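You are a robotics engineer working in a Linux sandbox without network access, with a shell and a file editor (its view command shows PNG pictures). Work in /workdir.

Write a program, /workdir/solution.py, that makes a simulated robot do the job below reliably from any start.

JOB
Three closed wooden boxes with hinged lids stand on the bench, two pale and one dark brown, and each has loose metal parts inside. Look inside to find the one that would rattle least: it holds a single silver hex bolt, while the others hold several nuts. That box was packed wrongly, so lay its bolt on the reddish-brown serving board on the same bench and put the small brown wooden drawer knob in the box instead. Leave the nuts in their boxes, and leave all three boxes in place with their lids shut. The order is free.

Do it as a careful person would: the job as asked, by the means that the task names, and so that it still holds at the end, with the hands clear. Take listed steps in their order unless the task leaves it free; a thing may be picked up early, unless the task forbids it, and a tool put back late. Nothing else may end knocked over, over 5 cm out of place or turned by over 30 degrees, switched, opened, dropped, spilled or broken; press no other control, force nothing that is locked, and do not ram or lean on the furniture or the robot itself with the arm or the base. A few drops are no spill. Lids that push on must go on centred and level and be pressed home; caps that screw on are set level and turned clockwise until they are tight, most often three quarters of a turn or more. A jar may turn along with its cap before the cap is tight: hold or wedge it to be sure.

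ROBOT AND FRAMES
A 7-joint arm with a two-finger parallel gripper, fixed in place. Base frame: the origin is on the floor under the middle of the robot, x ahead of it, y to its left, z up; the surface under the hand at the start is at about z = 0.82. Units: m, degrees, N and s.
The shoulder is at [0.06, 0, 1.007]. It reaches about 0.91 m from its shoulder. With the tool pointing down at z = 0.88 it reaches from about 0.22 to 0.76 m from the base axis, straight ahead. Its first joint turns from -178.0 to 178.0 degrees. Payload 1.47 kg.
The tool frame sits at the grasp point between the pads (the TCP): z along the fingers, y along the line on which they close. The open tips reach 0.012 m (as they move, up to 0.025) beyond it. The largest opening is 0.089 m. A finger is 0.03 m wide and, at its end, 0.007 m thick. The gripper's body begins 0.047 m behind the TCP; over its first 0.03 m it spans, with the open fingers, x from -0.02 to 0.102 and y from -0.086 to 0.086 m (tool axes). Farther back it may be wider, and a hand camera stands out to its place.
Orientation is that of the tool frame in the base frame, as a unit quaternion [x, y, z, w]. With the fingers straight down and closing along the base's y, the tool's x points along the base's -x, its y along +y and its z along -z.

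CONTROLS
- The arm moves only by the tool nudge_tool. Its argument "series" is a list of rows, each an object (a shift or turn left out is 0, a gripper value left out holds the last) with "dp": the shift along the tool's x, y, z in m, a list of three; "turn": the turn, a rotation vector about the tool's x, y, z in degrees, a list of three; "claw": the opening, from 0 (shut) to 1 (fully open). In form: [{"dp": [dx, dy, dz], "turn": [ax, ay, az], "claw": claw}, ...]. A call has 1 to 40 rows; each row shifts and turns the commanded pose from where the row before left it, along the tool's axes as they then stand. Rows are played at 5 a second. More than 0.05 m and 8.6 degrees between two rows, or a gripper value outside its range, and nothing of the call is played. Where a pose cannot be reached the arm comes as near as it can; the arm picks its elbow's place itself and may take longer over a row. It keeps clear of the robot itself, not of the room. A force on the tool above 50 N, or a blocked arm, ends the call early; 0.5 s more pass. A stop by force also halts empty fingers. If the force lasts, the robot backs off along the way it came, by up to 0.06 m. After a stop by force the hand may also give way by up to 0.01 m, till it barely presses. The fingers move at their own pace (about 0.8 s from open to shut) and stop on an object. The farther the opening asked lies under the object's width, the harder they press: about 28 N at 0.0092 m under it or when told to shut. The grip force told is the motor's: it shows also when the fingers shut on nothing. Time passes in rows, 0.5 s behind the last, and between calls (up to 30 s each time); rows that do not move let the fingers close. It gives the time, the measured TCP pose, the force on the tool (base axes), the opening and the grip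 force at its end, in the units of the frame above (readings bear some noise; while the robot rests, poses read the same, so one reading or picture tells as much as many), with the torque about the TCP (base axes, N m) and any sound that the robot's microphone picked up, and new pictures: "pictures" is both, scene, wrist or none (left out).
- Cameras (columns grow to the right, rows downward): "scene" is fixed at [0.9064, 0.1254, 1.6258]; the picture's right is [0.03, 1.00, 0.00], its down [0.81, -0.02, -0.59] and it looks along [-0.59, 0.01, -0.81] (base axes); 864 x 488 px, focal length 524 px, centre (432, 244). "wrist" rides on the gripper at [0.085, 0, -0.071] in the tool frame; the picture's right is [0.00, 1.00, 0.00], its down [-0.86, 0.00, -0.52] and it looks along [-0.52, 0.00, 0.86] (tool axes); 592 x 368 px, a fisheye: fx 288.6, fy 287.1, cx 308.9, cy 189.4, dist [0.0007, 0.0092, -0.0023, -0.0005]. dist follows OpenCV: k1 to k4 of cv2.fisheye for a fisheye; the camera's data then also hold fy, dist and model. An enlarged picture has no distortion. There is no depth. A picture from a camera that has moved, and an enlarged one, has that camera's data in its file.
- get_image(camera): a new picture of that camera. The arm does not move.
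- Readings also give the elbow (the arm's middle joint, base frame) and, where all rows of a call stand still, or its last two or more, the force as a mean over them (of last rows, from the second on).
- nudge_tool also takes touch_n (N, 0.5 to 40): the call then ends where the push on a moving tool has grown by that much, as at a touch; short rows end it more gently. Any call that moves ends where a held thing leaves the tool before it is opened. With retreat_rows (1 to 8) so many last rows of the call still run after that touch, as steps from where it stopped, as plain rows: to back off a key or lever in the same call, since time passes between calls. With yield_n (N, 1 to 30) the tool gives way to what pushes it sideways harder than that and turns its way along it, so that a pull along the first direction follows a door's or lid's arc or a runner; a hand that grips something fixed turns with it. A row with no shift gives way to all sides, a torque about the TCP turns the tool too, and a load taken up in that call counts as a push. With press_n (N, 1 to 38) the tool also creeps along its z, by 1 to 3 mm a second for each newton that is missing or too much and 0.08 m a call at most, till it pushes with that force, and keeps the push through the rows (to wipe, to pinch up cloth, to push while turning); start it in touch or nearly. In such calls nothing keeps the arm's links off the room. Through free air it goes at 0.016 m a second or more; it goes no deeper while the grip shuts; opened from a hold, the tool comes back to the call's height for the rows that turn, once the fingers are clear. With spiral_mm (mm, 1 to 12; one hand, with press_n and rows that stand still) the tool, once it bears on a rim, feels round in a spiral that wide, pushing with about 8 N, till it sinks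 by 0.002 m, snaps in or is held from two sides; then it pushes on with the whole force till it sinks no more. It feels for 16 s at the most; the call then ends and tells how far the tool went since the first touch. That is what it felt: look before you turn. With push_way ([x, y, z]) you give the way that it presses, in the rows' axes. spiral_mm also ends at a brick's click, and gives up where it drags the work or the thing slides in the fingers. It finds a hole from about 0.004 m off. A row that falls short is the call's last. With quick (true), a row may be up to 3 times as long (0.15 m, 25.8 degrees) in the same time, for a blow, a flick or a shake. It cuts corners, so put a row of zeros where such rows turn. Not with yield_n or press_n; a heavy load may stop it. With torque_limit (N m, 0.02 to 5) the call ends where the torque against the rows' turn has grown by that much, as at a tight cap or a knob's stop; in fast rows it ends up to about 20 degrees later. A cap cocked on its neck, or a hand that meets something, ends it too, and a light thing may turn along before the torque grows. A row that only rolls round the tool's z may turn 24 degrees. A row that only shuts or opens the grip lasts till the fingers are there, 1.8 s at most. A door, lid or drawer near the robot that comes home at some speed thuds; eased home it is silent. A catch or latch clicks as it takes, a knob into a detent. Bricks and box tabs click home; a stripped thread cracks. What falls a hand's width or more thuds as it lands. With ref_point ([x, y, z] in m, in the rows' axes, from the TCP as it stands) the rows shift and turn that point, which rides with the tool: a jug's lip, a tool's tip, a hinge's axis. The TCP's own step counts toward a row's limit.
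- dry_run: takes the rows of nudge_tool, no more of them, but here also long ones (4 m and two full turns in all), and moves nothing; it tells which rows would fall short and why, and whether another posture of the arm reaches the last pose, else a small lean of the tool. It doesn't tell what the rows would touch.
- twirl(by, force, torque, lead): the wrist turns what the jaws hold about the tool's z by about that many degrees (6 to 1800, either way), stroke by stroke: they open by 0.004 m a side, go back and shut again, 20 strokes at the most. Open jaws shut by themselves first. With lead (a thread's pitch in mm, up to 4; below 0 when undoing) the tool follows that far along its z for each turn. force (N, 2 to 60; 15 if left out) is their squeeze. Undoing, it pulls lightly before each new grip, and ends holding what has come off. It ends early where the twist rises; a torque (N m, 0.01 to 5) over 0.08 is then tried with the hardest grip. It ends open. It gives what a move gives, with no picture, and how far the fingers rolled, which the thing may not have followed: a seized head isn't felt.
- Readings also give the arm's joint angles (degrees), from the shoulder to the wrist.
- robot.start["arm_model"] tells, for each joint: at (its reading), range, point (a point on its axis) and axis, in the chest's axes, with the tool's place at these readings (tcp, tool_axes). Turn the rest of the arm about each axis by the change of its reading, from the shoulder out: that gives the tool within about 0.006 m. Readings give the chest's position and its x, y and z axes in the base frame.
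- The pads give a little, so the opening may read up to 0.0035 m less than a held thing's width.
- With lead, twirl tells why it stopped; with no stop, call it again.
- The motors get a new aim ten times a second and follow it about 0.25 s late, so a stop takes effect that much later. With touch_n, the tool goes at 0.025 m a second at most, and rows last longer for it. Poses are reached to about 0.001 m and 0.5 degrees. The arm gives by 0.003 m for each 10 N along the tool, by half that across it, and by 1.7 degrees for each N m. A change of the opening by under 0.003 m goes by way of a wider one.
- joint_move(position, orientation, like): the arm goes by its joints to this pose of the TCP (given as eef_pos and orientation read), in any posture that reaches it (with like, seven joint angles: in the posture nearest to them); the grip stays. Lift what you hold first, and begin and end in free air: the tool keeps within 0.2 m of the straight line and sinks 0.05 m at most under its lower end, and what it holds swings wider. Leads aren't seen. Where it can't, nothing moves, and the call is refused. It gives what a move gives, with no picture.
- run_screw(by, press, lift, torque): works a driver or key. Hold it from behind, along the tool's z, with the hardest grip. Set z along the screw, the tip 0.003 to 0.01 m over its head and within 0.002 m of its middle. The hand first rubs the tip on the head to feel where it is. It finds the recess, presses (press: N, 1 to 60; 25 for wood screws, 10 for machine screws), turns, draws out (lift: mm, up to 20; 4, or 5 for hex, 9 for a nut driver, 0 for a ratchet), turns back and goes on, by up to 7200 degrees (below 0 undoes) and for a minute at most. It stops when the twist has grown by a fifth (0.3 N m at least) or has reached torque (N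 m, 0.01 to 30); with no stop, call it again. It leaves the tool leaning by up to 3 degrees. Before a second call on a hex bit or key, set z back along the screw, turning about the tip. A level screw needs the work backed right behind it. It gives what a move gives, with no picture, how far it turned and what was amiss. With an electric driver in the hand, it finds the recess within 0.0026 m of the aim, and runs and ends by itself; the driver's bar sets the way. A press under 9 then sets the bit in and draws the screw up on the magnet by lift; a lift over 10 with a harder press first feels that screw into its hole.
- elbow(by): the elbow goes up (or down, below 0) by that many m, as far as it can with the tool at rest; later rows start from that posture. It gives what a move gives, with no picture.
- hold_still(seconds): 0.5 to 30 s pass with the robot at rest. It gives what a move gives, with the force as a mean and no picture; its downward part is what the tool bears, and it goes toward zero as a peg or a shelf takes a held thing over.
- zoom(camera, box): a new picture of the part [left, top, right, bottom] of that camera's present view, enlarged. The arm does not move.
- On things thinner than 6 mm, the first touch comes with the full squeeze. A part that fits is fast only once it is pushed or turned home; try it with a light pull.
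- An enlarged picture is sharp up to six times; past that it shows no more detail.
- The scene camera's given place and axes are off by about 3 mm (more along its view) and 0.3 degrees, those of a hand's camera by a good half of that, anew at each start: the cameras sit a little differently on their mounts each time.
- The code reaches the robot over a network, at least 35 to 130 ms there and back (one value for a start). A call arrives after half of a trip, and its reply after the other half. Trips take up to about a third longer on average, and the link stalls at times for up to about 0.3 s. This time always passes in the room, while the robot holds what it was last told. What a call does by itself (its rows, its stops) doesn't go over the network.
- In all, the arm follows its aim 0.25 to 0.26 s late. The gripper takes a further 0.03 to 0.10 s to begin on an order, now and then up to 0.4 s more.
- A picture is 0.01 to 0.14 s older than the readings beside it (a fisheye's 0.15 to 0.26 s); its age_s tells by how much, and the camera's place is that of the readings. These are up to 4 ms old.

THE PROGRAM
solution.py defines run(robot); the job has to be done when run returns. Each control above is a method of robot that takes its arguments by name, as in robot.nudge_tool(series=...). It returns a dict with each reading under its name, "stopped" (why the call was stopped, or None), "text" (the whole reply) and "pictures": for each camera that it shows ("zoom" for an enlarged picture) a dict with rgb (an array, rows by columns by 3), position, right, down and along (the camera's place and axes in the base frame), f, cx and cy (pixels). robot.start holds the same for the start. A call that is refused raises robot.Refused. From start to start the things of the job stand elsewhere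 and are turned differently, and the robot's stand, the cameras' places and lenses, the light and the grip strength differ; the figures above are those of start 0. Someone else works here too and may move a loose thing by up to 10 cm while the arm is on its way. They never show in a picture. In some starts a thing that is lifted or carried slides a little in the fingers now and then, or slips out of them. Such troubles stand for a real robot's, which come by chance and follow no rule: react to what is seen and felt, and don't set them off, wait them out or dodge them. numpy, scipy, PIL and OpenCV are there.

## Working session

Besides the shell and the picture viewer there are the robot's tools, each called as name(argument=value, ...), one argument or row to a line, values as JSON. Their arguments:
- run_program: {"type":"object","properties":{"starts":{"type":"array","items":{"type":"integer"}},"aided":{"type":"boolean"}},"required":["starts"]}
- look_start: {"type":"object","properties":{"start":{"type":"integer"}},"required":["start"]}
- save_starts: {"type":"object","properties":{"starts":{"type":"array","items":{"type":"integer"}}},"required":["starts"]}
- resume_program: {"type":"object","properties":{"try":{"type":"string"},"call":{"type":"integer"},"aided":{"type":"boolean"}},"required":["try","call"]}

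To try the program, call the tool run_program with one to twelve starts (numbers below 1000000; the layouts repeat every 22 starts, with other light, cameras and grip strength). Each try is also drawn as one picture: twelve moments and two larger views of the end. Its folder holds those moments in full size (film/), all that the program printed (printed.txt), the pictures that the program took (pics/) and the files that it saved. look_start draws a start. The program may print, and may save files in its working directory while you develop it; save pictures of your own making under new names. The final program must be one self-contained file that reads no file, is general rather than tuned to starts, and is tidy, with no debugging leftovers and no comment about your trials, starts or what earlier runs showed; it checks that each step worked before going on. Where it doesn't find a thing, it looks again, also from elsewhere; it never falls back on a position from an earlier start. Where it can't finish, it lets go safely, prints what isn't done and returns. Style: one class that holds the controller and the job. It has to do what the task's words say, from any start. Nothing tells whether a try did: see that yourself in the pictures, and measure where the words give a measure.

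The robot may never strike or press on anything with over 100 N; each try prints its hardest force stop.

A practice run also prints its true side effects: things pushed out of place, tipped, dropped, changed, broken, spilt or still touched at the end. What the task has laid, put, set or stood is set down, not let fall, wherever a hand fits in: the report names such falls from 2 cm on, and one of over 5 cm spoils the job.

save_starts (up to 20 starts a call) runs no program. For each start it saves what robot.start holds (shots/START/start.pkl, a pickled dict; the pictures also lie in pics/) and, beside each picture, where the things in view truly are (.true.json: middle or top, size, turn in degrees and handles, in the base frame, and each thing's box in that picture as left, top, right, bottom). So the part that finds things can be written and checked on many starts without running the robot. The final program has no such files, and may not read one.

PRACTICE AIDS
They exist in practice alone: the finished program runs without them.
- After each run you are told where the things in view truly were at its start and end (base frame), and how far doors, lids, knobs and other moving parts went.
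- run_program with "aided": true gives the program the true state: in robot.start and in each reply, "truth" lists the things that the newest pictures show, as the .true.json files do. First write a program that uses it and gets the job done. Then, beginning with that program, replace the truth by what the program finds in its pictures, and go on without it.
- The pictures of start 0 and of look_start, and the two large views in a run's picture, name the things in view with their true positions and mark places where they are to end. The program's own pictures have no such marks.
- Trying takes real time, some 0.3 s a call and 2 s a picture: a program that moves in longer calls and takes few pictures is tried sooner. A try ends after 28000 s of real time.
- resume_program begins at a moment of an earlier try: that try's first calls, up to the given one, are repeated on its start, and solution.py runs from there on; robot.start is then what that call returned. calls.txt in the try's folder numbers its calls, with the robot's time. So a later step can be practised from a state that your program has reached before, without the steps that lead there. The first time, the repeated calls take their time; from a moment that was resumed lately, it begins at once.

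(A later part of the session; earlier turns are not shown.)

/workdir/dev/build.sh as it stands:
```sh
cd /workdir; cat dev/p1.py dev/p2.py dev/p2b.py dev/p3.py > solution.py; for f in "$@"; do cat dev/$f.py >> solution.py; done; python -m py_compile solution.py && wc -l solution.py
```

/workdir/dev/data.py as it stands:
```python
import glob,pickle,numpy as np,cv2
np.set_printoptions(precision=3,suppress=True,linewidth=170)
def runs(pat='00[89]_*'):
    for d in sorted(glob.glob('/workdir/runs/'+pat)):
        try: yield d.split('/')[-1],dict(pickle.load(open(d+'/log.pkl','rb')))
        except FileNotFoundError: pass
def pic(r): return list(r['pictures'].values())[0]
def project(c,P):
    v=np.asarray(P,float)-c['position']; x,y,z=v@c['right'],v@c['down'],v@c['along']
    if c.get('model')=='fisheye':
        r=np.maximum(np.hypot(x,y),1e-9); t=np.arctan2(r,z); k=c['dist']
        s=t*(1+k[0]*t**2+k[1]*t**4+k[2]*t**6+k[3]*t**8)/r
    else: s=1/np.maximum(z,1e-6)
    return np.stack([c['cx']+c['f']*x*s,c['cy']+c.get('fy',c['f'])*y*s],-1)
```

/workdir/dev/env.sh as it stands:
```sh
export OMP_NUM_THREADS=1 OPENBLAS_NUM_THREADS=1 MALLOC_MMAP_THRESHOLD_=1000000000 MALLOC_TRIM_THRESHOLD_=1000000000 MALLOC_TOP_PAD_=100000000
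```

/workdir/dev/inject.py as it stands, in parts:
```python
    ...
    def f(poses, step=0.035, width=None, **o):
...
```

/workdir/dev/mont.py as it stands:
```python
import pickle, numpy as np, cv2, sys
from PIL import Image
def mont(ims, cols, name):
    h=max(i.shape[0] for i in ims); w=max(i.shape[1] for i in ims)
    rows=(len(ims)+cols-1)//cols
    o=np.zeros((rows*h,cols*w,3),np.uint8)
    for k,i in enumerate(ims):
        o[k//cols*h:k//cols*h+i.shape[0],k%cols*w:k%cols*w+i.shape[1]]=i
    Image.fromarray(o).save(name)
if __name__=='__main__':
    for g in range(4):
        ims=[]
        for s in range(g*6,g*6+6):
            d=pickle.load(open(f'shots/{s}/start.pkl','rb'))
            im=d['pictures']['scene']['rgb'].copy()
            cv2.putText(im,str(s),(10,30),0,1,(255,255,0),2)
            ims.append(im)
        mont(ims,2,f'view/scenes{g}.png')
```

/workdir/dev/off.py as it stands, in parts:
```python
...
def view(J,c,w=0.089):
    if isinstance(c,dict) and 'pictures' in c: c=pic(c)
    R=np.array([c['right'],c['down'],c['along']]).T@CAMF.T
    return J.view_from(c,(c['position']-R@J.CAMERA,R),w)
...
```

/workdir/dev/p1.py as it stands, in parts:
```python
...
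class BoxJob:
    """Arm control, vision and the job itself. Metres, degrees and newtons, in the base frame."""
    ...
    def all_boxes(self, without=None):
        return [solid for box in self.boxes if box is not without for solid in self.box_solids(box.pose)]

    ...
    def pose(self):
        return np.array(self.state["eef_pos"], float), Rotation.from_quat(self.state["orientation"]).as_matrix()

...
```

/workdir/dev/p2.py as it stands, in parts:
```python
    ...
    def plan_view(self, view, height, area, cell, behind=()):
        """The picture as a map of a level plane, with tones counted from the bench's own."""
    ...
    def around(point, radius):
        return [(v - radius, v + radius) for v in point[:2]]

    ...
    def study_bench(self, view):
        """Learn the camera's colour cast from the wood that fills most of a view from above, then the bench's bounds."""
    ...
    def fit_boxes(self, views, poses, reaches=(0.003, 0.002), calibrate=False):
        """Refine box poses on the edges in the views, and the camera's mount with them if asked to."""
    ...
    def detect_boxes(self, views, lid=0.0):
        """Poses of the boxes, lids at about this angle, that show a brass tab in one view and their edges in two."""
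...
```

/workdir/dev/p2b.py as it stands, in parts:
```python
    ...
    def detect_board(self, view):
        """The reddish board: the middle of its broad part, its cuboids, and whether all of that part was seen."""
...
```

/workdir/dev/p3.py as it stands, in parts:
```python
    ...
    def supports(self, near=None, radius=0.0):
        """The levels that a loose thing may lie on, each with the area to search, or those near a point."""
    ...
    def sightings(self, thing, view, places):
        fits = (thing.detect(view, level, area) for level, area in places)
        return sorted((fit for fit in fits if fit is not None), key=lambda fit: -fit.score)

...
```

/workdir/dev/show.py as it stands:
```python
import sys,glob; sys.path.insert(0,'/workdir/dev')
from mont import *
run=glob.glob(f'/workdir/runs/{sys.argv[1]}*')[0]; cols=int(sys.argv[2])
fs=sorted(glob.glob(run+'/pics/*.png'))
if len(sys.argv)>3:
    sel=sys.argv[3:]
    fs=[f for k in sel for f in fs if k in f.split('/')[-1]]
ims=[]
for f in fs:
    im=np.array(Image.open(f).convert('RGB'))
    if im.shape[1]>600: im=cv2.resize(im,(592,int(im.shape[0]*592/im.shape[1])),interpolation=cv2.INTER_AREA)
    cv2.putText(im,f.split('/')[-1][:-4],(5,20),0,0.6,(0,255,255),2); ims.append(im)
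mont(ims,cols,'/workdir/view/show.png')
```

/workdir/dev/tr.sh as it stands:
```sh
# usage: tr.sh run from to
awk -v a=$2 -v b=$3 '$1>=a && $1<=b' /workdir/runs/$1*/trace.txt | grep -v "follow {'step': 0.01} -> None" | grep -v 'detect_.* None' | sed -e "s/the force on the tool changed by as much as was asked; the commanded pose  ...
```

```bash
cd /workdir && echo == 11; sh dev/tr.sh 016_start11 55 82 170; echo == 0;  sh dev/tr.sh 016_start0 55 90 170 | grep -v route; echo == 59; sh dev/tr.sh 016_start59 52 112 190 | grep -v route
```

```text
== 11
56.7 follow {} p=[0.4755,0.2698,0.9284] F=[-1.2,-1.4,0.0] w=0.0502/27.6 J=[30,7,3,115,0,58,-146] err=[-1.1 -0.4 -2.1]
56.7 route n=21 top=0.945 [[0.48,0.25,0.93],[0.48,0.14,0.94],[0.54,0.09,0.93],[0.65,0.08,0.9]]
58.8 follow {step:0.045} p=[0.4758,0.2613,0.9301] F=[-0.3,-0.9,-0.3] w=0.0502/27.1 J=[30,6,3,116,0,58,-146] err=[0.1 0.5 0.9]
61.4 set_opening {} p=[0.4771,0.235,0.9322] F=[0.8,0.2,0.2] w=0.0001/22.2 J=[28,4,2,119,0,58,-148] 
62.3 set_opening {} p=[0.4771,0.235,0.9322] F=[-0.5,0.6,-0.3] w=0.0001/22.4 J=[28,4,2,119,0,58,-148] 
63.5 set_opening {} p=[0.4771,0.235,0.9322] F=[-0.3,0.5,0.3] w=0.0141/0.0 J=[28,4,2,119,0,58,-148] 
65.7 follow {} p=[0.4766,0.2337,1.0234] F=[0.2,-0.1,0.8] w=0.0141/0.1 J=[27,0,2,108,0,72,-149] err=[-0.5 -0.8 1.2]
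65.7 route n=15 top=1.036 [[0.49,0.22,1.02],[0.57,0.14,1.03],[0.66,0.05,1.03]]
69.7 follow {} p=[0.6805,0.0257,1.038] F=[-0.3,-0.2,0.1] w=0.0887/0.0 J=[1,33,-13,64,31,89,-102] err=[-2.8 -1.5 2.3]
70.4 follow {} p=[0.6842,0.0277,1.0348] F=[0.1,-0.3,0.6] w=0.0887/0.0 J=[1,34,-13,63,31,89,-101] err=[ 0.9 0.5 -0.9]
70.4 detect_board {at:[0.6838,0.0743,0.836],whole:True}
70.4 spot False {name:bolt,at:[0.4771,0.235,0.82],angle:89.1188,grip:{yaw:360.8582,lean:0,width:0.0502,opening:0.064,foot:[0.0,0.0,0.0234]}}
70.4 route n=15 top=1.031 [[0.67,0.04,1.03],[0.58,0.11,1.01],[0.48,0.17,0.99]]
73.0 follow {} p=[0.4546,0.1918,0.9818] F=[0.2,-0.6,0.7] w=0.0887/0.1 J=[23,-19,-3,141,23,41,-55] err=[ 1. -2.5 2.1]
73.8 follow {} p=[0.4533,0.1956,0.9795] F=[-0.5,0.8,-0.3] w=0.0887/0.0 J=[24,-19,-2,141,23,41,-54] err=[-0.3 1.3 -0.2]
73.8 detect_bolt {at:[0.4769,0.25,0.828],angle:80.2709,score:1.3556}
73.8 spot True {name:bolt,at:[0.4769,0.25,0.828],angle:80.2709,grip:{yaw:360.8582,lean:0,width:0.0502,opening:0.064,foot:[0.0,0.0,0.0234]}}
73.8 choose_grip None
73.8 route n=13 top=1.036 [[0.47,0.18,0.98],[0.56,0.12,1.01],[0.64,0.05,1.04]]
77.2 follow {} p=[0.646,0.05,1.034] F=[-0.1,0.8,0.6] w=0.0887/0.0 J=[12,5,-11,108,18,46,-39] err=[ 2.9 -0.8 -1.7]
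78.0 follow {} p=[0.641,0.0513,1.0344] F=[0.2,0.3,0.4] w=0.0887/0.1 J=[12,4,-11,109,17,46,-38] err=[-2.1 0.5 -1.3]
78.8 follow {} p=[0.6426,0.0511,1.0366] F=[-0.5,0.4,-0.3] w=0.0887/0.0 J=[12,5,-11,108,18,46,-38] err=[-0.5 0.3 0.9]
78.8 detect_board {at:[0.6821,0.0736,0.836],whole:True}
78.8 route n=14 top=1.036 [[0.63,0.07,1.04],[0.57,0.16,1.04],[0.51,0.26,1.03]]
== 0
55.9 set_opening {} p=[0.4597,0.196,0.9367] F=[0.1,0.5,0.0] w=0.0/23.0 J=[29,-3,-3,125,0,57,-152] 
56.8 set_opening {} p=[0.4597,0.196,0.9367] F=[0.7,0.2,0.1] w=0.0/22.5 J=[29,-3,-3,125,0,57,-152] 
58.0 set_opening {} p=[0.4597,0.196,0.9367] F=[-0.8,0.1,-0.2] w=0.0142/0.1 J=[29,-3,-3,125,0,57,-152] 
61.1 follow {} p=[0.4761,0.0165,1.0357] F=[0.1,0.9,0.8] w=0.0884/0.1 J=[11,0,-20,106,19,90,-132] err=[-0.2 0.1 -0. ]
62.0 detect_board {at:[0.4526,0.0566,0.836],whole:True}
62.0 spot False {name:bolt,at:[0.4597,0.196,0.82],angle:88.6896,grip:{yaw:360.1236,lean:0,width:0.0502,opening:0.064,foot:[0.0,0.0,0.0234]}}
64.5 follow {} p=[0.4599,0.148,0.9808] F=[-0.6,1.4,0.4] w=0.0884/0.1 J=[18,-12,-8,131,27,59,-94] err=[ 0.2 -1. 1.1]
64.5 spot False {name:bolt,at:[0.4597,0.196,0.82],angle:88.6896,grip:{yaw:360.1236,lean:0,width:0.0502,opening:0.064,foot:[0.0,0.0,0.0234]}}
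64.5 detect_bolt {at:[0.4721,0.2565,0.828],angle:96.2895,score:1.2761}
66.7 follow {} p=[0.4482,0.2159,0.9869] F=[-0.3,0.4,-0.4] w=0.0884/0.1 J=[18,-19,6,140,26,41,-53] err=[-0.3 0.1 -0.8]
66.7 detect_bolt {at:[0.4707,0.2548,0.828],angle:95.4201,score:1.3391}
66.7 spot True {name:bolt,at:[0.4707,0.2548,0.828],angle:95.4201,grip:{yaw:360.1236,lean:0,width:0.0502,opening:0.064,foot:[0.0,0.0,0.0234]}}
66.7 choose_grip None
69.6 follow {} p=[0.4145,0.0321,1.0342] F=[0.6,0.8,-0.5] w=0.0884/0.0 J=[0,-42,-1,149,15,52,-38] err=[ 2.6 -1. -1.5]
70.4 follow {} p=[0.4118,0.0345,1.0355] F=[0.1,0.2,-0.3] w=0.0884/0.0 J=[0,-42,-1,149,15,53,-38] err=[-0.1 1.4 -0.2]
70.4 detect_board {at:[0.4508,0.0568,0.836],whole:True}
75.9 follow {} p=[0.4928,0.2706,1.0319] F=[-0.5,0.2,1.0] w=0.0884/0.0 J=[31,6,1,99,0,75,-148] err=[-0.3 -0.1 2.9]
76.7 follow {} p=[0.493,0.2704,1.0285] F=[0.1,-0.7,0.2] w=0.0884/0.0 J=[31,6,1,99,0,74,-147] err=[-0.1 -0.3 -0.5]
76.7 measure_box True {pose:[0.4723,0.271,-0.5785,97.9179]}
76.7 detect_bolt {at:[0.471,0.2556,0.828],angle:96.9234,score:1.3353}
76.7 spot True {name:bolt,at:[0.471,0.2556,0.828],angle:96.9234,grip:{yaw:360.1236,lean:0,width:0.0502,opening:0.064,foot:[0.0,0.0,0.0234]}}
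76.7 choose_grip {grip:{yaw:316.9234,lean:0,width:0.008,opening:0.052,foot:[0.0,0.0,0.0258]},at:[0.471,0.2556,0.828],yaw:316.9234,gap:0.0014}
79.8 follow {} p=[0.471,0.2553,0.9551] F=[0.9,0.2,0.1] w=0.0515/0.0 J=[32,3,0,115,0,61,-104] err=[-0. -0.3 1.3]
79.8 detect_bolt {at:[0.4717,0.2537,0.828],angle:97.3006,score:1.2314}
79.8 spot True {name:bolt,at:[0.4717,0.2537,0.828],angle:97.3006,grip:{yaw:360.1236,lean:0,width:0.0502,opening:0.064,foot:[0.0,0.0,0.0234]}}
84.5 follow {touch_n:6.0} p=[0.4705,0.2543,0.8587] F=[0.7,-0.4,-0.4] w=0.0515/0.0 J=[31,10,1,123,0,46,-105] err=[-1.2 0.6 -1.1]
86.7 follow {touch_n:3.0} -> stopped in row 8:TOUCH p=[0.4714,0.2545,0.8509] F=[0.3,0.3,1.0] w=0.0515/0.1 J=[31,12,1,123,0,46,-106] err=[0.9 0.2 5.1]
87.5 follow {} p=[0.4713,0.2545,0.8553] F=[0.0,1.0,-0.3] w=0.0515/0.1 J=[31,11,1,123,0,46,-106] err=[-0.1 0. 0.6]
89.1 set_opening {} p=[0.4713,0.2545,0.8553] F=[0.0,-0.9,0.3] w=0.0131/28.1 J=[31,11,1,123,0,46,-106] 
== 59
54.3 follow {step:0.045} p=[0.4203,0.2331,0.9394] F=[-1.2,0.7,-0.2] w=0.0504/27.9 J=[33,-6,0,128,0,58,-147] err=[-0.2 -0.5 -0. ]
56.9 set_opening {} p=[0.4205,0.2075,0.942] F=[-0.2,-0.1,-0.2] w=0.0001/22.4 J=[31,-9,-1,131,0,58,-150] 
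57.9 set_opening {} p=[0.4205,0.2075,0.942] F=[0.3,-0.3,0.1] w=0.0001/22.7 J=[31,-9,-1,131,0,58,-150] 
59.1 set_opening {} p=[0.4205,0.2075,0.942] F=[-0.3,-0.4,0.8] w=0.0143/0.0 J=[31,-9,-1,131,0,58,-150] 
61.9 follow {} p=[0.4446,0.0625,1.0347] F=[-0.2,1.1,0.7] w=0.0883/0.1 J=[16,-8,-18,115,19,87,-125] err=[-1.5 -0.1 -1. ]
63.6 follow {} p=[0.4469,0.0627,1.0364] F=[0.1,-1.0,0.6] w=0.0883/0.0 J=[16,-8,-18,114,19,87,-125] err=[0.8 0.1 0.7]
63.6 detect_board {at:[0.4224,0.1025,0.836],whole:True}
63.6 detect_bolt {at:[0.4556,0.2106,0.82],angle:162.9757,score:1.3426}
63.6 spot True {name:bolt,at:[0.4556,0.2106,0.82],angle:162.9757,grip:{yaw:361.3212,lean:0,width:0.0504,opening:0.064,foot:[0.0,0.0,0.0234]}}
63.6 choose_grip {grip:{yaw:267.9757,lean:-15,width:0.05,opening:0.064,foot:[-0.0113,0.0,0.0246]},at:[0.4556,0.2106,0.82],yaw:267.9757,gap:0.0054}
67.1 follow {} p=[0.456,0.1884,0.9428] F=[0.2,-1.0,-0.6] w=0.0644/0.1 J=[22,-8,-2,132,17,52,-78] err=[ 1.2 -0.9 -0.5]
67.1 detect_bolt {at:[0.455,0.2096,0.82],angle:161.523,score:1.3443}
67.1 spot True {name:bolt,at:[0.455,0.2096,0.82],angle:161.523,grip:{yaw:361.3212,lean:0,width:0.0504,opening:0.064,foot:[0.0,0.0,0.0234]}}
71.8 follow {touch_n:6.0} p=[0.4548,0.2129,0.8531] F=[0.4,0.1,-0.6] w=0.0644/0.0 J=[24,2,0,137,23,36,-81] err=[-0.5 0.3 0.6]
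74.4 follow {touch_n:3.0} -> stopped in row 10:TOUCH p=[0.4551,0.213,0.8434] F=[-0.6,-0.4,1.2] w=0.0644/0.0 J=[24,4,0,138,24,34,-82] err=[0.3 0.1 4.7]
75.2 follow {} p=[0.4547,0.2131,0.8476] F=[-0.4,-0.5,-0.3] w=0.0644/0.1 J=[24,3,0,137,24,35,-81] err=[-0.4 0.1 0.4]
76.6 set_opening {} p=[0.4552,0.2135,0.8478] F=[1.4,0.7,2.5] w=0.0505/27.6 J=[24,3,0,137,24,35,-81] 
77.8 follow {} -> stopped in row 3:the held thing left the tool; the commanded pose is now the measured one p=[0.4538,0.2098,0.8602] F=[0.1,-0.7,0.9] w=0.0001/22.6 J=[24,1,0,137,23,37,-
78.8 set_opening {} p=[0.4532,0.2098,0.8591] F=[0.0,-0.3,0.9] w=0.0001/22.6 J=[24,1,0,137,23,37,-81] 
80.2 set_opening {} p=[0.4533,0.2098,0.8592] F=[0.8,0.0,-0.1] w=0.0143/0.0 J=[24,1,0,137,23,37,-81] 
82.4 follow {} p=[0.4516,0.1855,0.9464] F=[-0.1,0.5,-0.4] w=0.0143/0.1 J=[21,-10,-2,133,18,52,-77] err=[-0.6 -0.7 0.3]
84.3 follow {} p=[0.4229,0.0556,1.0347] F=[-0.2,-0.4,-0.8] w=0.0885/0.0 J=[14,-23,-17,130,20,74,-98] err=[ 0.5 0.1 -1. ]
85.3 detect_board {at:[0.423,0.1023,0.836],whole:True}
85.3 detect_bolt {at:[0.4539,0.2132,0.82],angle:159.1345,score:1.3684}
85.3 spot True {name:bolt,at:[0.4539,0.2132,0.82],angle:159.1345,grip:{yaw:267.9757,lean:-15,width:0.0505,opening:0.064,foot:[-0.0113,0.0,0.0246]}}
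85.3 choose_grip {grip:{yaw:264.1345,lean:0,width:0.05,opening:0.064,foot:[0.01,0.0,0.0234]},at:[0.4539,0.2132,0.82],yaw:264.1345,gap:0.0051}
89.0 follow {} p=[0.4528,0.2028,0.9431] F=[-0.1,-0.2,1.1] w=0.0645/0.1 J=[22,-4,6,125,0,59,-57] err=[-0.1 -0.5 -0.3]
89.0 detect_bolt {at:[0.4547,0.2122,0.82],angle:157.6645,score:1.357}
89.0 spot True {name:bolt,at:[0.4547,0.2122,0.82],angle:157.6645,grip:{yaw:267.9757,lean:-15,width:0.0505,opening:0.064,foot:[-0.0113,0.0,0.0246]}}
94.4 follow {touch_n:6.0} p=[0.4539,0.2022,0.8487] F=[0.5,-0.4,-0.6] w=0.0645/0.1 J=[21,5,6,132,-1,43,-55] err=[ 0.4 -0.1 -0.7]
97.1 follow {touch_n:3.0} -> stopped in row 10:TOUCH p=[0.4536,0.2028,0.8402] F=[0.3,0.4,-0.1] w=0.0645/0.1 J=[21,6,6,133,-1,41,-55] err=[-0.3 0.6 4.8]
97.9 follow {} p=[0.4539,0.2027,0.8433] F=[-0.5,-0.2,1.0] w=0.0645/0.1 J=[21,6,6,132,-1,42,-55] err=[ 0.3 -0.1 -0.7]
99.5 set_opening {} p=[0.4546,0.2026,0.8451] F=[0.2,-1.2,2.0] w=0.006/26.9 J=[21,6,6,132,-1,42,-55] 
100.7 follow {} p=[0.4537,0.2032,0.8743] F=[0.6,0.5,1.0] w=0.006/27.3 J=[21,2,6,131,0,47,-55] err=[-0.9 0.6 -0.8]
103.1 follow {} p=[0.4175,0.0933,0.8895] F=[0.5,0.9,-0.3] w=0.006/27.1 J=[13,-13,2,144,0,49,-46] err=[-0.5 -0.3 0.1]
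103.1 carry_over {grip:{yaw:264.1345,lean:0,width:0.006,opening:0.064,foot:[0.01,0.0,0.0234]},at:[0.423,0.1023,0.836],yaw:-120,gap:0.006}
103.1 board_below True
104.7 follow {touch_n:5.0} p=[0.418,0.0935,0.8689] F=[0.2,0.7,0.6] w=0.006/27.3 J=[13,-11,2,146,1,44,-46] err=[-0. -0.1 -0.5]
107.0 follow {touch_n:3.0} -> stopped in row 9:TOUCH p=[0.4186,0.094,0.8616] F=[-0.3,-0.1,-0.4] w=0.006/27.3 J=[13,-10,2,146,1,43,-46] err=[ 0.6 0.5 10.2]
108.2 set_opening {} p=[0.4186,0.0941,0.8616] F=[-0.2,0.5,-0.2] w=0.0241/0.1 J=[13,-10,2,146,1,43,-46] 
110.4 follow {} p=[0.4173,0.0934,0.9512] F=[0.5,1.2,-0.4] w=0.0241/0.1 J=[13,-18,1,138,1,60,-46] err=[-1.3 -0.7 -0.4]
```

```bash
cd /workdir && sh dev/tr.sh 016_start6 135 260 150 | grep -v -e route -e follow -e 'spot True' ; ls runs/016_start6/pics | grep png | tr '\n' ' ' | cut -c1-1400; echo; ls runs/016_start11/pics | grep png | tr '\n' ' ' | cut -c1-500;  echo; ls runs/016_start59/pics | grep png | tr '\n' ' ' | cut -c1-500
```

```text
137.8 set_opening {} p=[0.5313,0.2235,1.0164] F=[-0.2,0.4,-1.4] w=0.055/0.0 J=[25,-4,3,119,-12,48,-146] 
140.2 measure_box True {pose:[0.4767,0.2219,0.9735,95.0057]}
146.9 detect_knob {at:[0.593,0.204,0.82],angle:0.0,score:1.6289}
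146.9 choose_grip {grip:{yaw:180.0,lean:22,width:0.037,opening:0.062,foot:[0.009,0.0,0.0344]},at:[0.593,0.204,0.82],yaw:180.0,gap:0.012}
156.9 detect_knob {at:[0.589,0.202,0.82],angle:0.0,score:1.4235}
164.1 set_opening {} p=[0.5978,0.2036,0.856] F=[0.0,-0.3,0.3] w=0.0367/25.9 J=[31,48,-21,67,20,90,9] 
169.5 set_opening {} p=[0.6003,0.0582,0.9159] F=[0.5,0.6,-0.7] w=0.0001/19.5 J=[23,38,-26,74,15,93,-6] 
170.9 set_opening {} p=[0.6003,0.0582,0.9159] F=[0.9,0.4,0.5] w=0.014/0.0 J=[23,38,-26,74,15,93,-6] 
178.9 measure_box True {pose:[0.4784,0.2231,0.8537,94.1331]}
186.9 detect_knob {at:[0.5663,0.0192,0.836],angle:0.0,score:0.9959}
186.9 choose_grip {grip:{yaw:330.0,lean:0,width:0.037,opening:0.062,foot:[0.0,0.0,0.031]},at:[0.5663,0.0192,0.836],yaw:330.0,gap:0.012}
190.0 spot False {name:knob,at:[0.5663,0.0192,0.836],angle:0.0,grip:{yaw:180.0,lean:22,width:0.0367,opening:0.062,foot:[0.009,0.0,0.0344]}}
192.5 detect_knob {at:[0.6143,0.0392,0.836],angle:0.0,score:0.9144}
192.5 choose_grip {grip:{yaw:330.0,lean:0,width:0.037,opening:0.062,foot:[0.0,0.0,0.031]},at:[0.6143,0.0392,0.836],yaw:330.0,gap:0.012}
196.0 detect_knob {at:[0.5863,-0.0058,0.836],angle:0.0,score:0.9454}
198.9 detect_knob {at:[0.6213,0.0422,0.836],angle:0.0,score:0.915}
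198.9 choose_grip {grip:{yaw:330.0,lean:0,width:0.037,opening:0.062,foot:[0.0,0.0,0.031]},at:[0.6213,0.0422,0.836],yaw:330.0,gap:0.012}
202.1 detect_knob {at:[0.5903,-0.0008,0.836],angle:0.0,score:0.9723}
205.7 detect_knob {at:[0.5453,-0.0278,0.836],angle:0.0,score:0.9519}
205.7 choose_grip {grip:{yaw:330.0,lean:0,width:0.037,opening:0.062,foot:[0.0,0.0,0.031]},at:[0.5453,-0.0278,0.836],yaw:330.0,gap:0.012}
208.2 spot False {name:knob,at:[0.5453,-0.0278,0.836],angle:0.0,grip:{yaw:180.0,lean:22,width:0.0367,opening:0.062,foot:[0.009,0.0,0.0344]}}
211.7 detect_knob {at:[0.5913,-0.0058,0.836],angle:0.0,score:0.9778}
219.4 measure_box True {pose:[0.4772,0.2224,0.9492,94.1088]}
226.5 detect_knob {at:[0.6223,0.0412,0.836],angle:0.0,score:0.9082}
226.5 choose_grip {grip:{yaw:330.0,lean:0,width:0.037,opening:0.062,foot:[0.0,0.0,0.031]},at:[0.6223,0.0412,0.836],yaw:330.0,gap:0.012}
229.1 detect_knob {at:[0.5893,0.0012,0.836],angle:0.0,score:0.9742}
232.6 detect_knob {at:[0.5443,-0.0268,0.836],angle:0.0,score:0.9268}
232.6 choose_grip {grip:{yaw:330.0,lean:0,width:0.037,opening:0.062,foot:[0.0,0.0,0.031]},at:[0.5443,-0.0268,0.836],yaw:330.0,gap:0.012}
235.1 spot False {name:knob,at:[0.5443,-0.0268,0.836],angle:0.0,grip:{yaw:180.0,lean:22,width:0.0367,opening:0.062,foot:[0.009,0.0,0.0344]}}
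238.4 detect_knob {at:[0.5923,-0.0068,0.836],angle:0.0,score:0.9783}
238.4 choose_grip {grip:{yaw:330.0,lean:0,width:0.037,opening:0.062,foot:[0.0,0.0,0.031]},at:[0.5923,-0.0068,0.836],yaw:330.0,gap:0.012}
241.0 detect_knob {at:[0.6223,0.0392,0.836],angle:0.0,score:0.9104}
244.5 detect_knob {at:[0.5783,0.0112,0.836],angle:0.0,score:1.0484}
244.5 choose_grip {grip:{yaw:330.0,lean:0,width:0.037,opening:0.062,foot:[0.0,0.0,0.031]},at:[0.5783,0.0112,0.836],yaw:330.0,gap:0.012}
247.1 spot False {name:knob,at:[0.5783,0.0112,0.836],angle:0.0,grip:{yaw:180.0,lean:22,width:0.0367,opening:0.062,foot:[0.009,0.0,0.0344]}}
251.4 detect_knob {at:[0.5333,-0.0158,0.836],angle:0.0,score:0.9177}
257.9 measure_box True {pose:[0.4774,0.2225,1.0869,94.8756]}
000_scene.png 000_wrist.png 002_wrist.png 005_wrist.png 010_wrist.png 012_wrist.png 022_wrist.png 023_zoom.png 028_wrist.png 032_wrist.png 033_zoom.png 035_wrist.png 036_zoom.png 054_wrist.png 055_zoom.png 059_wrist.png 068_wrist.png 072_wrist.png 073_zoom.png 083_wrist.png 093_wrist.png 094_zoom.png 099_wrist.png 107_wrist.png 111_wrist.png 112_zoom.png 117_wrist.png 118_zoom.png 130_wrist.png 133_wrist.png 134_zoom.png 138_wrist.png 139_zoom.png 141_wrist.png 142_zoom.png 145_wrist.png 146_zoom.png 148_wrist.png 149_zoom.png 153_wrist.png 154_zoom.png 157_wrist.png 158_zoom.png 160_wrist.png 161_zoom.png 164_wrist.png 165_zoom.png 169_wrist.png 173_wrist.png 174_zoom.png 176_wrist.png 177_zoom.png 181_wrist.png 182_zoom.png 184_wrist.png 185_zoom.png 188_wrist.png 189_zoom.png 191_wrist.png 192_zoom.png 196_wrist.png 197_zoom.png 199_wrist.png 200_zoom.png 204_wrist.png 205_zoom.png 209_wrist.png 213_wrist.png 214_zoom.png 217_wrist.png 218_zoom.png 223_wrist.png 224_zoom.png 239_wrist.png 240_zoom.png 243_wrist.png 252_wrist.png 256_wrist.png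 261_wrist.png 262_zoom.png 

000_scene.png 000_wrist.png 002_wrist.png 005_wrist.png 010_wrist.png 012_wrist.png 022_wrist.png 023_zoom.png 027_wrist.png 031_wrist.png 032_zoom.png 035_wrist.png 036_zoom.png 055_wrist.png 056_zoom.png 060_wrist.png 061_zoom.png 066_wrist.png 071_wrist.png 072_zoom.png 075_wrist.png 079_wrist.png 080_zoom.png 084_wrist.png 087_wrist.png 088_zoom.png 092_wrist.png 097_wrist.png 098_zoom.png 101_wrist.png 105_wrist.png 106_zoom.png 110_wrist.png 111_zoom.png 121_wrist.png 124_wrist.png 125_zoo

000_scene.png 000_wrist.png 002_wrist.png 005_wrist.png 007_wrist.png 010_wrist.png 018_wrist.png 019_zoom.png 022_wrist.png 025_wrist.png 026_zoom.png 029_wrist.png 030_zoom.png 048_wrist.png 049_zoom.png 052_wrist.png 053_zoom.png 067_wrist.png 068_zoom.png 070_wrist.png 071_zoom.png 080_wrist.png 087_wrist.png 088_zoom.png 091_wrist.png 093_wrist.png 094_zoom.png 098_wrist.png 099_zoom.png 115_wrist.png 116_zoom.png 120_wrist.png 129_wrist.png 132_wrist.png 136_wrist.png 137_zoom.png 
```

```bash
cd /workdir && . dev/env.sh && python dev/show.py 016_start6 3 133_w 134_z 142_z 213_w 214_z 218_z && python -c "
from PIL import Image
im=Image.open('view/show.png'); im.resize((im.width*3//4,im.height*3//4)).save('view/show.png')"; sh dev/tr.sh 016_start6 258 310 150 | grep -v -e route -e follow -e 'spot True'
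```

```text
264.8 spot False {name:knob,at:[0.5333,-0.0158,0.836],angle:0.0,grip:{yaw:180.0,lean:22,width:0.0367,opening:0.062,foot:[0.009,0.0,0.0344]}}
264.8 detect_knob {at:[0.4984,0.2425,0.828],angle:0.0,score:1.0632}
264.8 detect_knob {at:[0.587,0.17,0.82],angle:0.0,score:1.5144}
271.0 detect_knob {at:[0.586,0.169,0.82],angle:0.0,score:1.6407}
271.0 choose_grip {grip:{yaw:180.0,lean:22,width:0.037,opening:0.062,foot:[0.009,0.0,0.0344]},at:[0.586,0.169,0.82],yaw:180.0,gap:0.012}
281.3 detect_knob {at:[0.587,0.168,0.82],angle:0.0,score:1.2947}
288.6 set_opening {} p=[0.5908,0.1683,0.8551] F=[0.2,-0.5,0.6] w=0.0361/25.5 J=[29,43,-21,74,19,88,6] 
301.5 carry_over {grip:{yaw:180.0,lean:22,width:0.0361,opening:0.062,foot:[0.009,0.0,0.0344]},at:[0.4754,0.2225,0.828],yaw:0,gap:0.0113}
308.2 set_opening {} p=[0.472,0.2223,0.8639] F=[0.1,-0.6,0.2] w=0.0483/0.0 J=[53,0,-24,143,-31,21,-123] 
```

View /workdir/view/show.png

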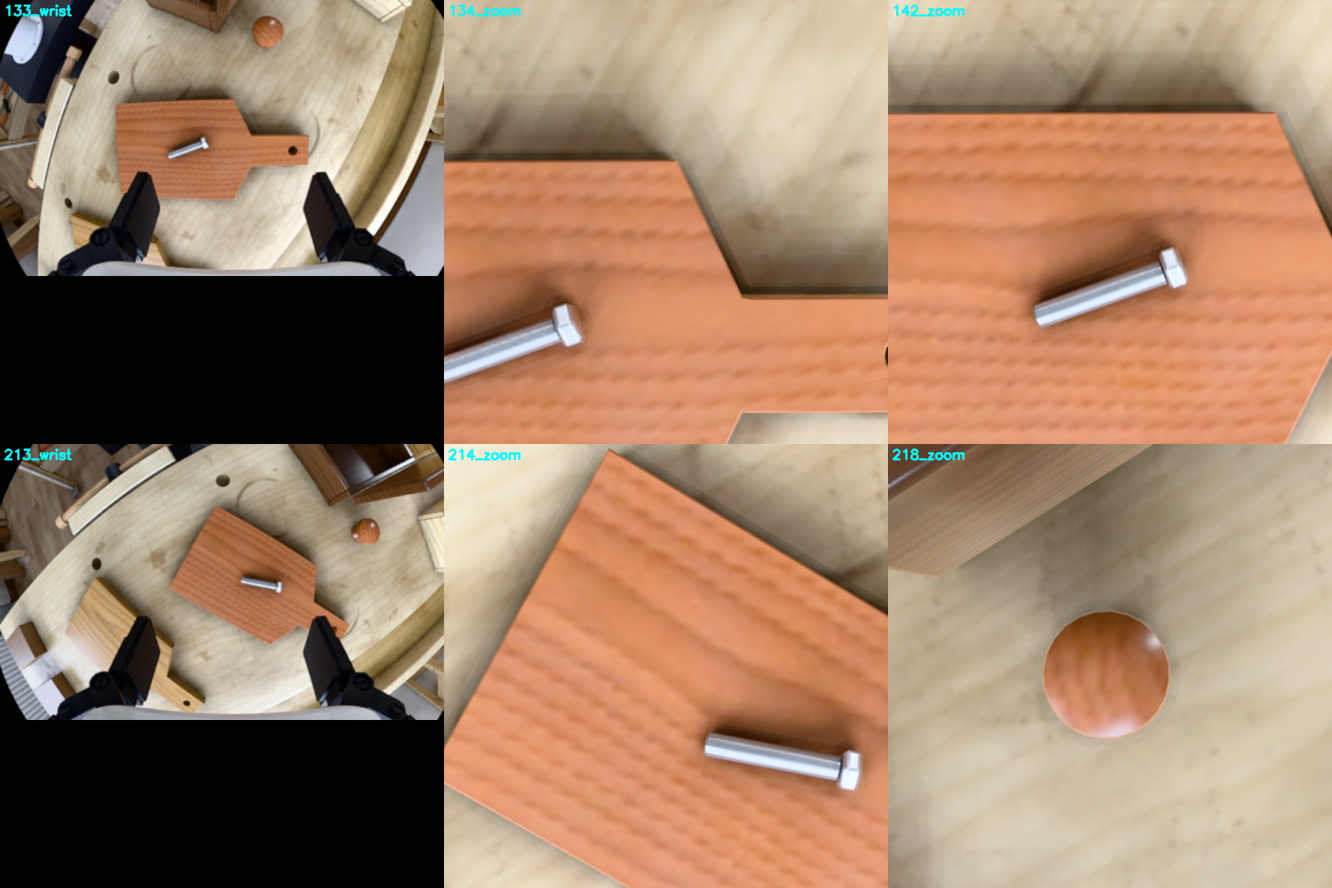

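```bash
cd /workdir
cat dev/off.py; cat runs/016_start6/pics/134_zoom.json | head -c 900; echo; cat runs/016_start6/pics/133_wrist.json | head -c 900; ls runs/016_start6; head -c 600 runs/016_start6/calls.txt
```

```text
import sys; sys.path.insert(0,'/workdir/dev')
from data import *
from types import SimpleNamespace as NS
from scipy.spatial.transform import Rotation as Rot
import os
src=''.join(open(f'/workdir/dev/p{k}.py').read() for k in (1,2,'2b',3) if os.path.exists(f'/workdir/dev/p{k}.py'))
exec(compile(src,'sol','exec'))
CAMF=np.array([[0,1,0],[-0.8563,0,-0.5165],[-0.5165,0,0.8563]]).T
def view(J,c,w=0.089):
    if isinstance(c,dict) and 'pictures' in c: c=pic(c)
    R=np.array([c['right'],c['down'],c['along']]).T@CAMF.T
    return J.view_from(c,(c['position']-R@J.CAMERA,R),w)
def job(L): return BoxJob(NS(start=L['start']))
def truth(r,b):
    t=min([t for t in r['truth'] if t['name']=='hinged box lid'],key=lambda t:np.linalg.norm(np.array(t['pivot'][:2])-b[:2]-[0.056,0]))
    yaw=np.degrees(np.arctan2(-t['axis'][0],t['axis'][1])); return np.array([*(np.array(t['pivot'])-BoxJob.turn('z',yaw)@[0.056,0,0])[:2],yaw,t['now']])
{"position": [0.6015, 0.059, 1.0781], "right": [0.8703, 0.4925, -0.0067], "down": [0.4902, -0.8648, 0.1089], "along": [0.048, -0.0981, -0.994], "f": 1077.3, "cx": 299.6, "cy": 427.5, "age_s": 0.165}
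{"position": [0.6015, 0.059, 1.0781], "right": [0.8704, 0.4923, -0.0066], "down": [0.49, -0.8649, 0.1089], "along": [0.0479, -0.098, -0.994], "f": 288.6, "cx": 308.9, "cy": 189.4, "fy": 287.1, "dist": [0.0007, 0.0092, -0.0023, -0.0005], "model": "fisheye", "age_s": 0.165}calls.txt
film
film.png
pics
printed.txt
solution.py
trace.txt
1 3.1 s joint_move
2 3.2 s get_image
3 7.5 s joint_move
4 7.6 s get_image
5 14.1 s nudge_tool
6 14.8 s nudge_tool
7 15.6 s nudge_tool
8 15.7 s get_image
9 17.5 s nudge_tool
10 17.6 s get_image
11 19.8 s nudge_tool
12 21.1 s nudge_tool
13 26.7 s nudge_tool
14 27.9 s nudge_tool
15 29.1 s nudge_tool
16 30.4 s nudge_tool
17 31.2 s nudge_tool
18 31.3 s get_image
19 31.5 s zoom
20 37.1 s nudge_tool
21 38.0 s elbow
22 38.8 s nudge_tool
23 38.8 s get_image
24 43.2 s nudge_tool
25 43.9 s nudge_tool
26 44.0 s get_image
27 44.4 s zoom
28 45.8 s nudge_tool
29 45.8 s get_image
30 45.9 s zoom
31 50.3 s nudg
```

```bash
cd /workdir && nproc && free -g | head -2 && cat > dev/ds.py <<'E'
# rebuild (picture, state) records from run folders
import sys,glob,json,pickle,re,os
sys.path.insert(0,'/workdir/dev')
from off import *
from PIL import Image
S0=pickle.load(open('/workdir/shots/0/start.pkl','rb'))
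def load(p):
    c=json.load(open(p[:-4]+'.json'))
    for k in ('position','right','down','along'): c[k]=np.array(c[k],float)
    c['rgb']=np.array(Image.open(p).convert('RGB')); return c
def records(d):
    calls=[l.split() for l in open(d+'/calls.txt')]
    times=[float(c[1]) for c in calls if len(c)>3 and c[3] in('get_image','zoom')]
    pics=[p for p in sorted(glob.glob(d+'/pics/*.png')) if not os.path.basename(p).startswith('000')]
    assert len(times)==len(pics),(d,len(times),len(pics))
    tr=[l for l in open(d+'/trace.txt')]
    J=BoxJob(NS(start=S0))
    vs=[view(J,load(p)) for p in pics[:2]]
    J.study_bench(vs[0]); f=J.detect_boxes(vs)[:3]
    f.sort(key=lambda f:np.linalg.norm(f.pose[:2]))
    J.boxes=[NS(pose=x.pose) for x in f]
    ps=J.fit_boxes(vs+[view(J,load(pics[2]))],[b.pose for b in J.boxes],(0.006,0.005,0.004,0.003,0.002),calibrate=True)
    for b,p in zip(J.boxes,ps): b.pose=p
    J.board=J.detect_board(vs[0]); out=[]
    for p,t in zip(pics,times):
        w=0.089; poses=[b.pose.copy() for b in J.boxes]
        for l in tr:
            if float(l.split()[0])>t+1.0: break
            m=re.search(r' w=([\d.]+)/',l)
            if m and float(l.split()[0])<=t: w=float(m[1])
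            m=re.search(r"measure_box True \{'pose': (\[.*?\])",l)
            if m:
                q=np.array(eval(m[1])); poses[int(np.argmin([np.linalg.norm(q[:2]-x[:2]) for x in poses]))]=q
        out.append(dict(path=p,t=t,w=w,poses=poses,board=J.board,mount=J.mount,tone=J.bench_tone,area=J.bench_area))
    return out
def restore(r):
    J=BoxJob(NS(start=S0)); J.boxes=[NS(pose=p) for p in r['poses']]; J.board=r['board']; J.mount=r['mount']; J.bench_tone=r['tone']; J.bench_area=r['area']
    return J,view(J,load(r['path']),r['w'])
if __name__=='__main__':
    from multiprocessing import Pool
    old=pickle.load(open('/workdir/dev/ds.pkl','rb')) if os.path.exists('/workdir/dev/ds.pkl') else {}
    ds=[d for pat in sys.argv[1:] for d in sorted(glob.glob('/workdir/runs/'+pat+'*')) if d not in old]
    with Pool(3) as P: old.update(zip(ds,P.map(records,ds)))
    pickle.dump(old,open('/workdir/dev/ds.pkl','wb')); print(len(old),sum(map(len,old.values())))
E
. dev/env.sh; time python dev/ds.py 012 013 014 015 016
```

```text
2
               total        used        free      shared  buff/cache   available
Mem:               3           0           3           0           0           3
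30 1027
real	0m26.068s
user	0m35.402s
sys	0m8.835s
```

```bash
cd /workdir && cat > dev/t20.py <<'E'
import sys; sys.path.insert(0,'/workdir/dev')
from ds import *
D=pickle.load(open('/workdir/dev/ds.pkl','rb'))
def one(r):
    J,v=restore(r); out=[]
    if v.fisheye:
        places=J.supports()
    else:
        rgb=v.image; h,w=rgb.shape[:2]
        ray=v.frame@np.array([(w/2-v.cx)/v.f,(h/2-v.cy)/v.f,1]); near=v.position+ray*(0.828-v.position[2])/ray[2]
        places=J.supports(near,0.025)
    for f in J.sightings(J.knob,v,places):
        g=J.plan_view(v,f.at[2]+0.024,J.around(f.at,0.04),0.001,J.all_boxes())
        im=np.clip(g.colour-6,0,255); im[~g.seen]=im[~g.seen]*0.6+[0,0,100]
        out.append(dict(path=r['path'],at=f.at,score=f.score,im=im.astype(np.uint8)[:80,:80],r=r))
    return out
if __name__=='__main__':
    from multiprocessing import Pool
    R=[r for d in D.values() for r in d]
    with Pool(2) as P: res=sum(P.map(one,R,chunksize=8),[])
    pickle.dump(res,open(sys.argv[1],'wb')); print(len(res))
E
. dev/env.sh; time python dev/t20.py /tmp/c0.pkl
cat > dev/t21.py <<'E'
import sys,pickle,numpy as np,cv2
res=sorted(pickle.load(open(sys.argv[1],'rb')),key=lambda c:c['score'])
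lo,hi=float(sys.argv[2]),float(sys.argv[3])
sel=[(i,c) for i,c in enumerate(res) if lo<=c['score']<hi][:176]
W=16; im=np.zeros((84*((len(sel)+W-1)//W),82*W,3),np.uint8)
for k,(i,c) in enumerate(sel):
    t=np.ascontiguousarray(c['im']); cv2.putText(t,f"{i} {c['score']:.2f}",(0,10),0,0.38,(0,255,255),1)
    cv2.putText(t,{0.82:'b',0.828:'F',0.836:'B',0.89:'L'}[round(c['at'][2],3)]+('z' if 'zoom' in c['path'] else ''),(0,77),0,0.38,(0,255,255),1)
    im[k//W*84:k//W*84+t.shape[0],k%W*82:k%W*82+t.shape[1]]=t
cv2.imwrite('/workdir/view/show.png',im[...,::-1]); print(len(sel),len(res))
E
python dev/t21.py /tmp/c0.pkl 0.9 1.3
```

```text
Still running in the background as job /tmp/bash_jobs.1000/f614ec670653 (pid 3790).
```

View /workdir/view/show.png

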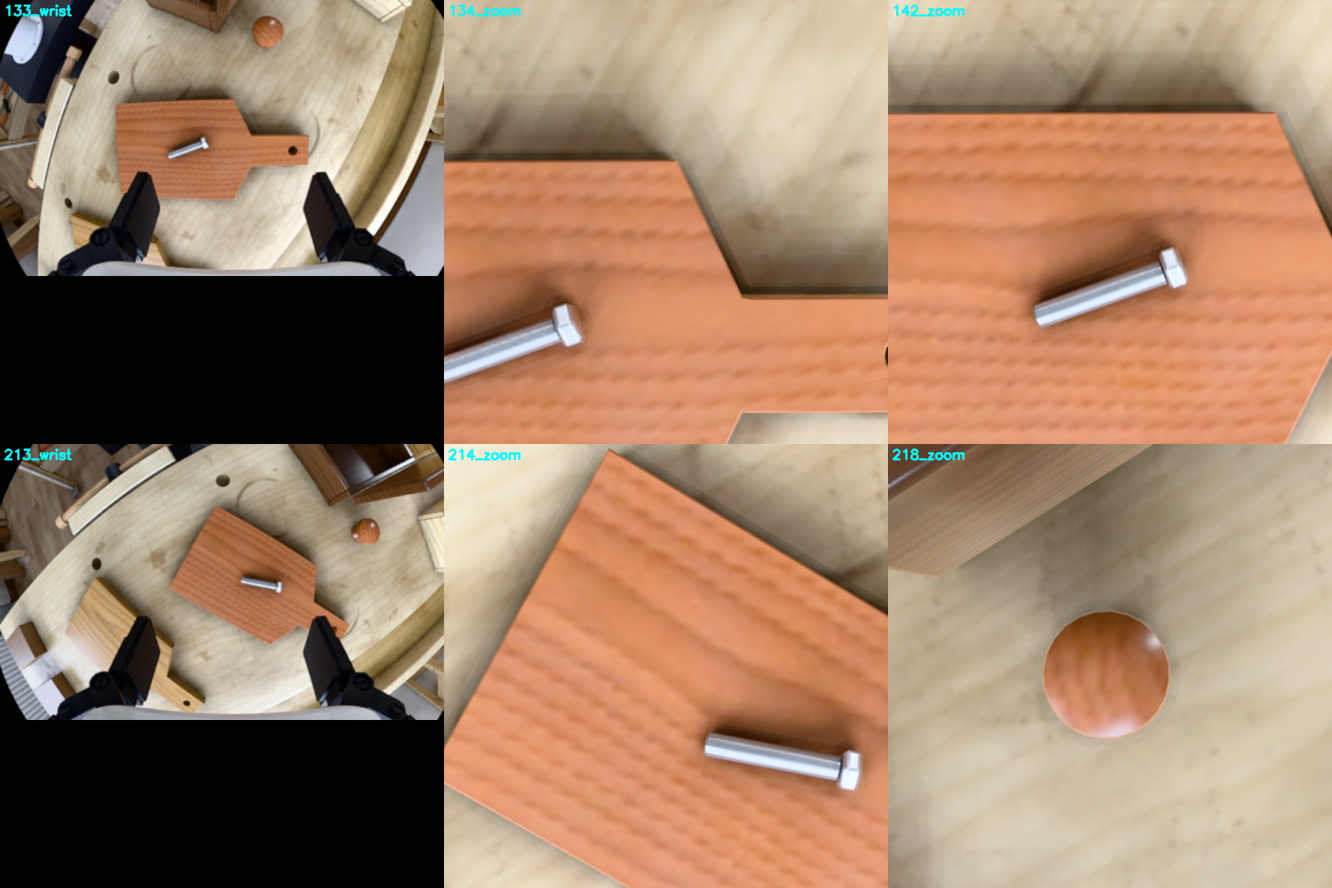

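```bash
cd /workdir; cat /tmp/bash_jobs.1000/f614ec670653/std*; ps aux | grep t20 | head; free -m
```

```text
agent     4120  0.0  0.0   4320  2692 ?        S    20:08   0:00 grep t20
               total        used        free      shared  buff/cache   available
Mem:            3991         638        3108          13         481        3353
Swap:              0           0           0
```

```bash
cat /tmp/bash_jobs.1000/f614ec670653/std*
```

```text
real	21m21.174s
user	39m53.039s
sys	0m6.358s
874
176 874
```

View /workdir/view/show.png

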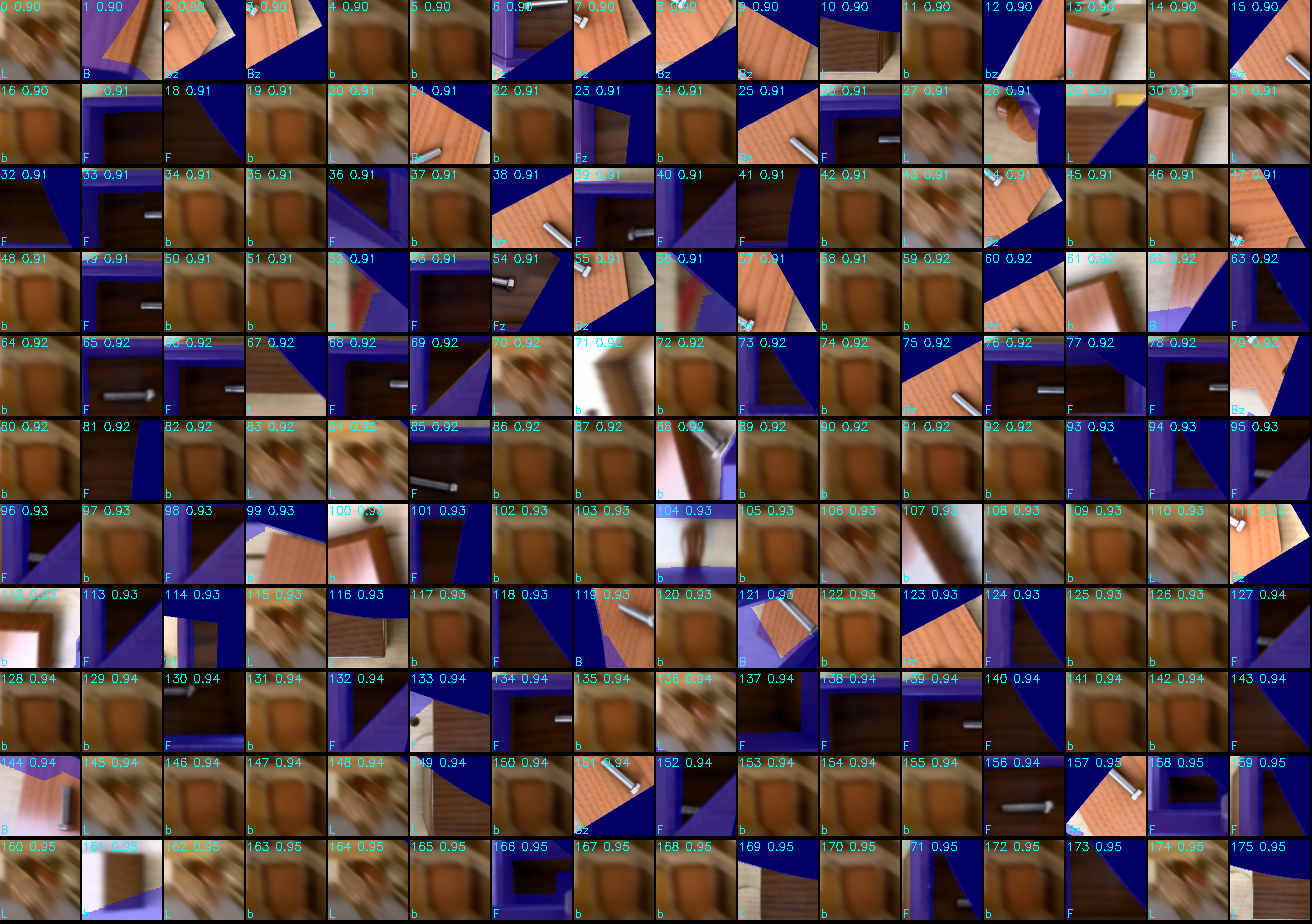

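```bash
cd /workdir; . dev/env.sh; python dev/t21.py /tmp/c0.pkl 1.04 1.32
```

```text
176 874
```

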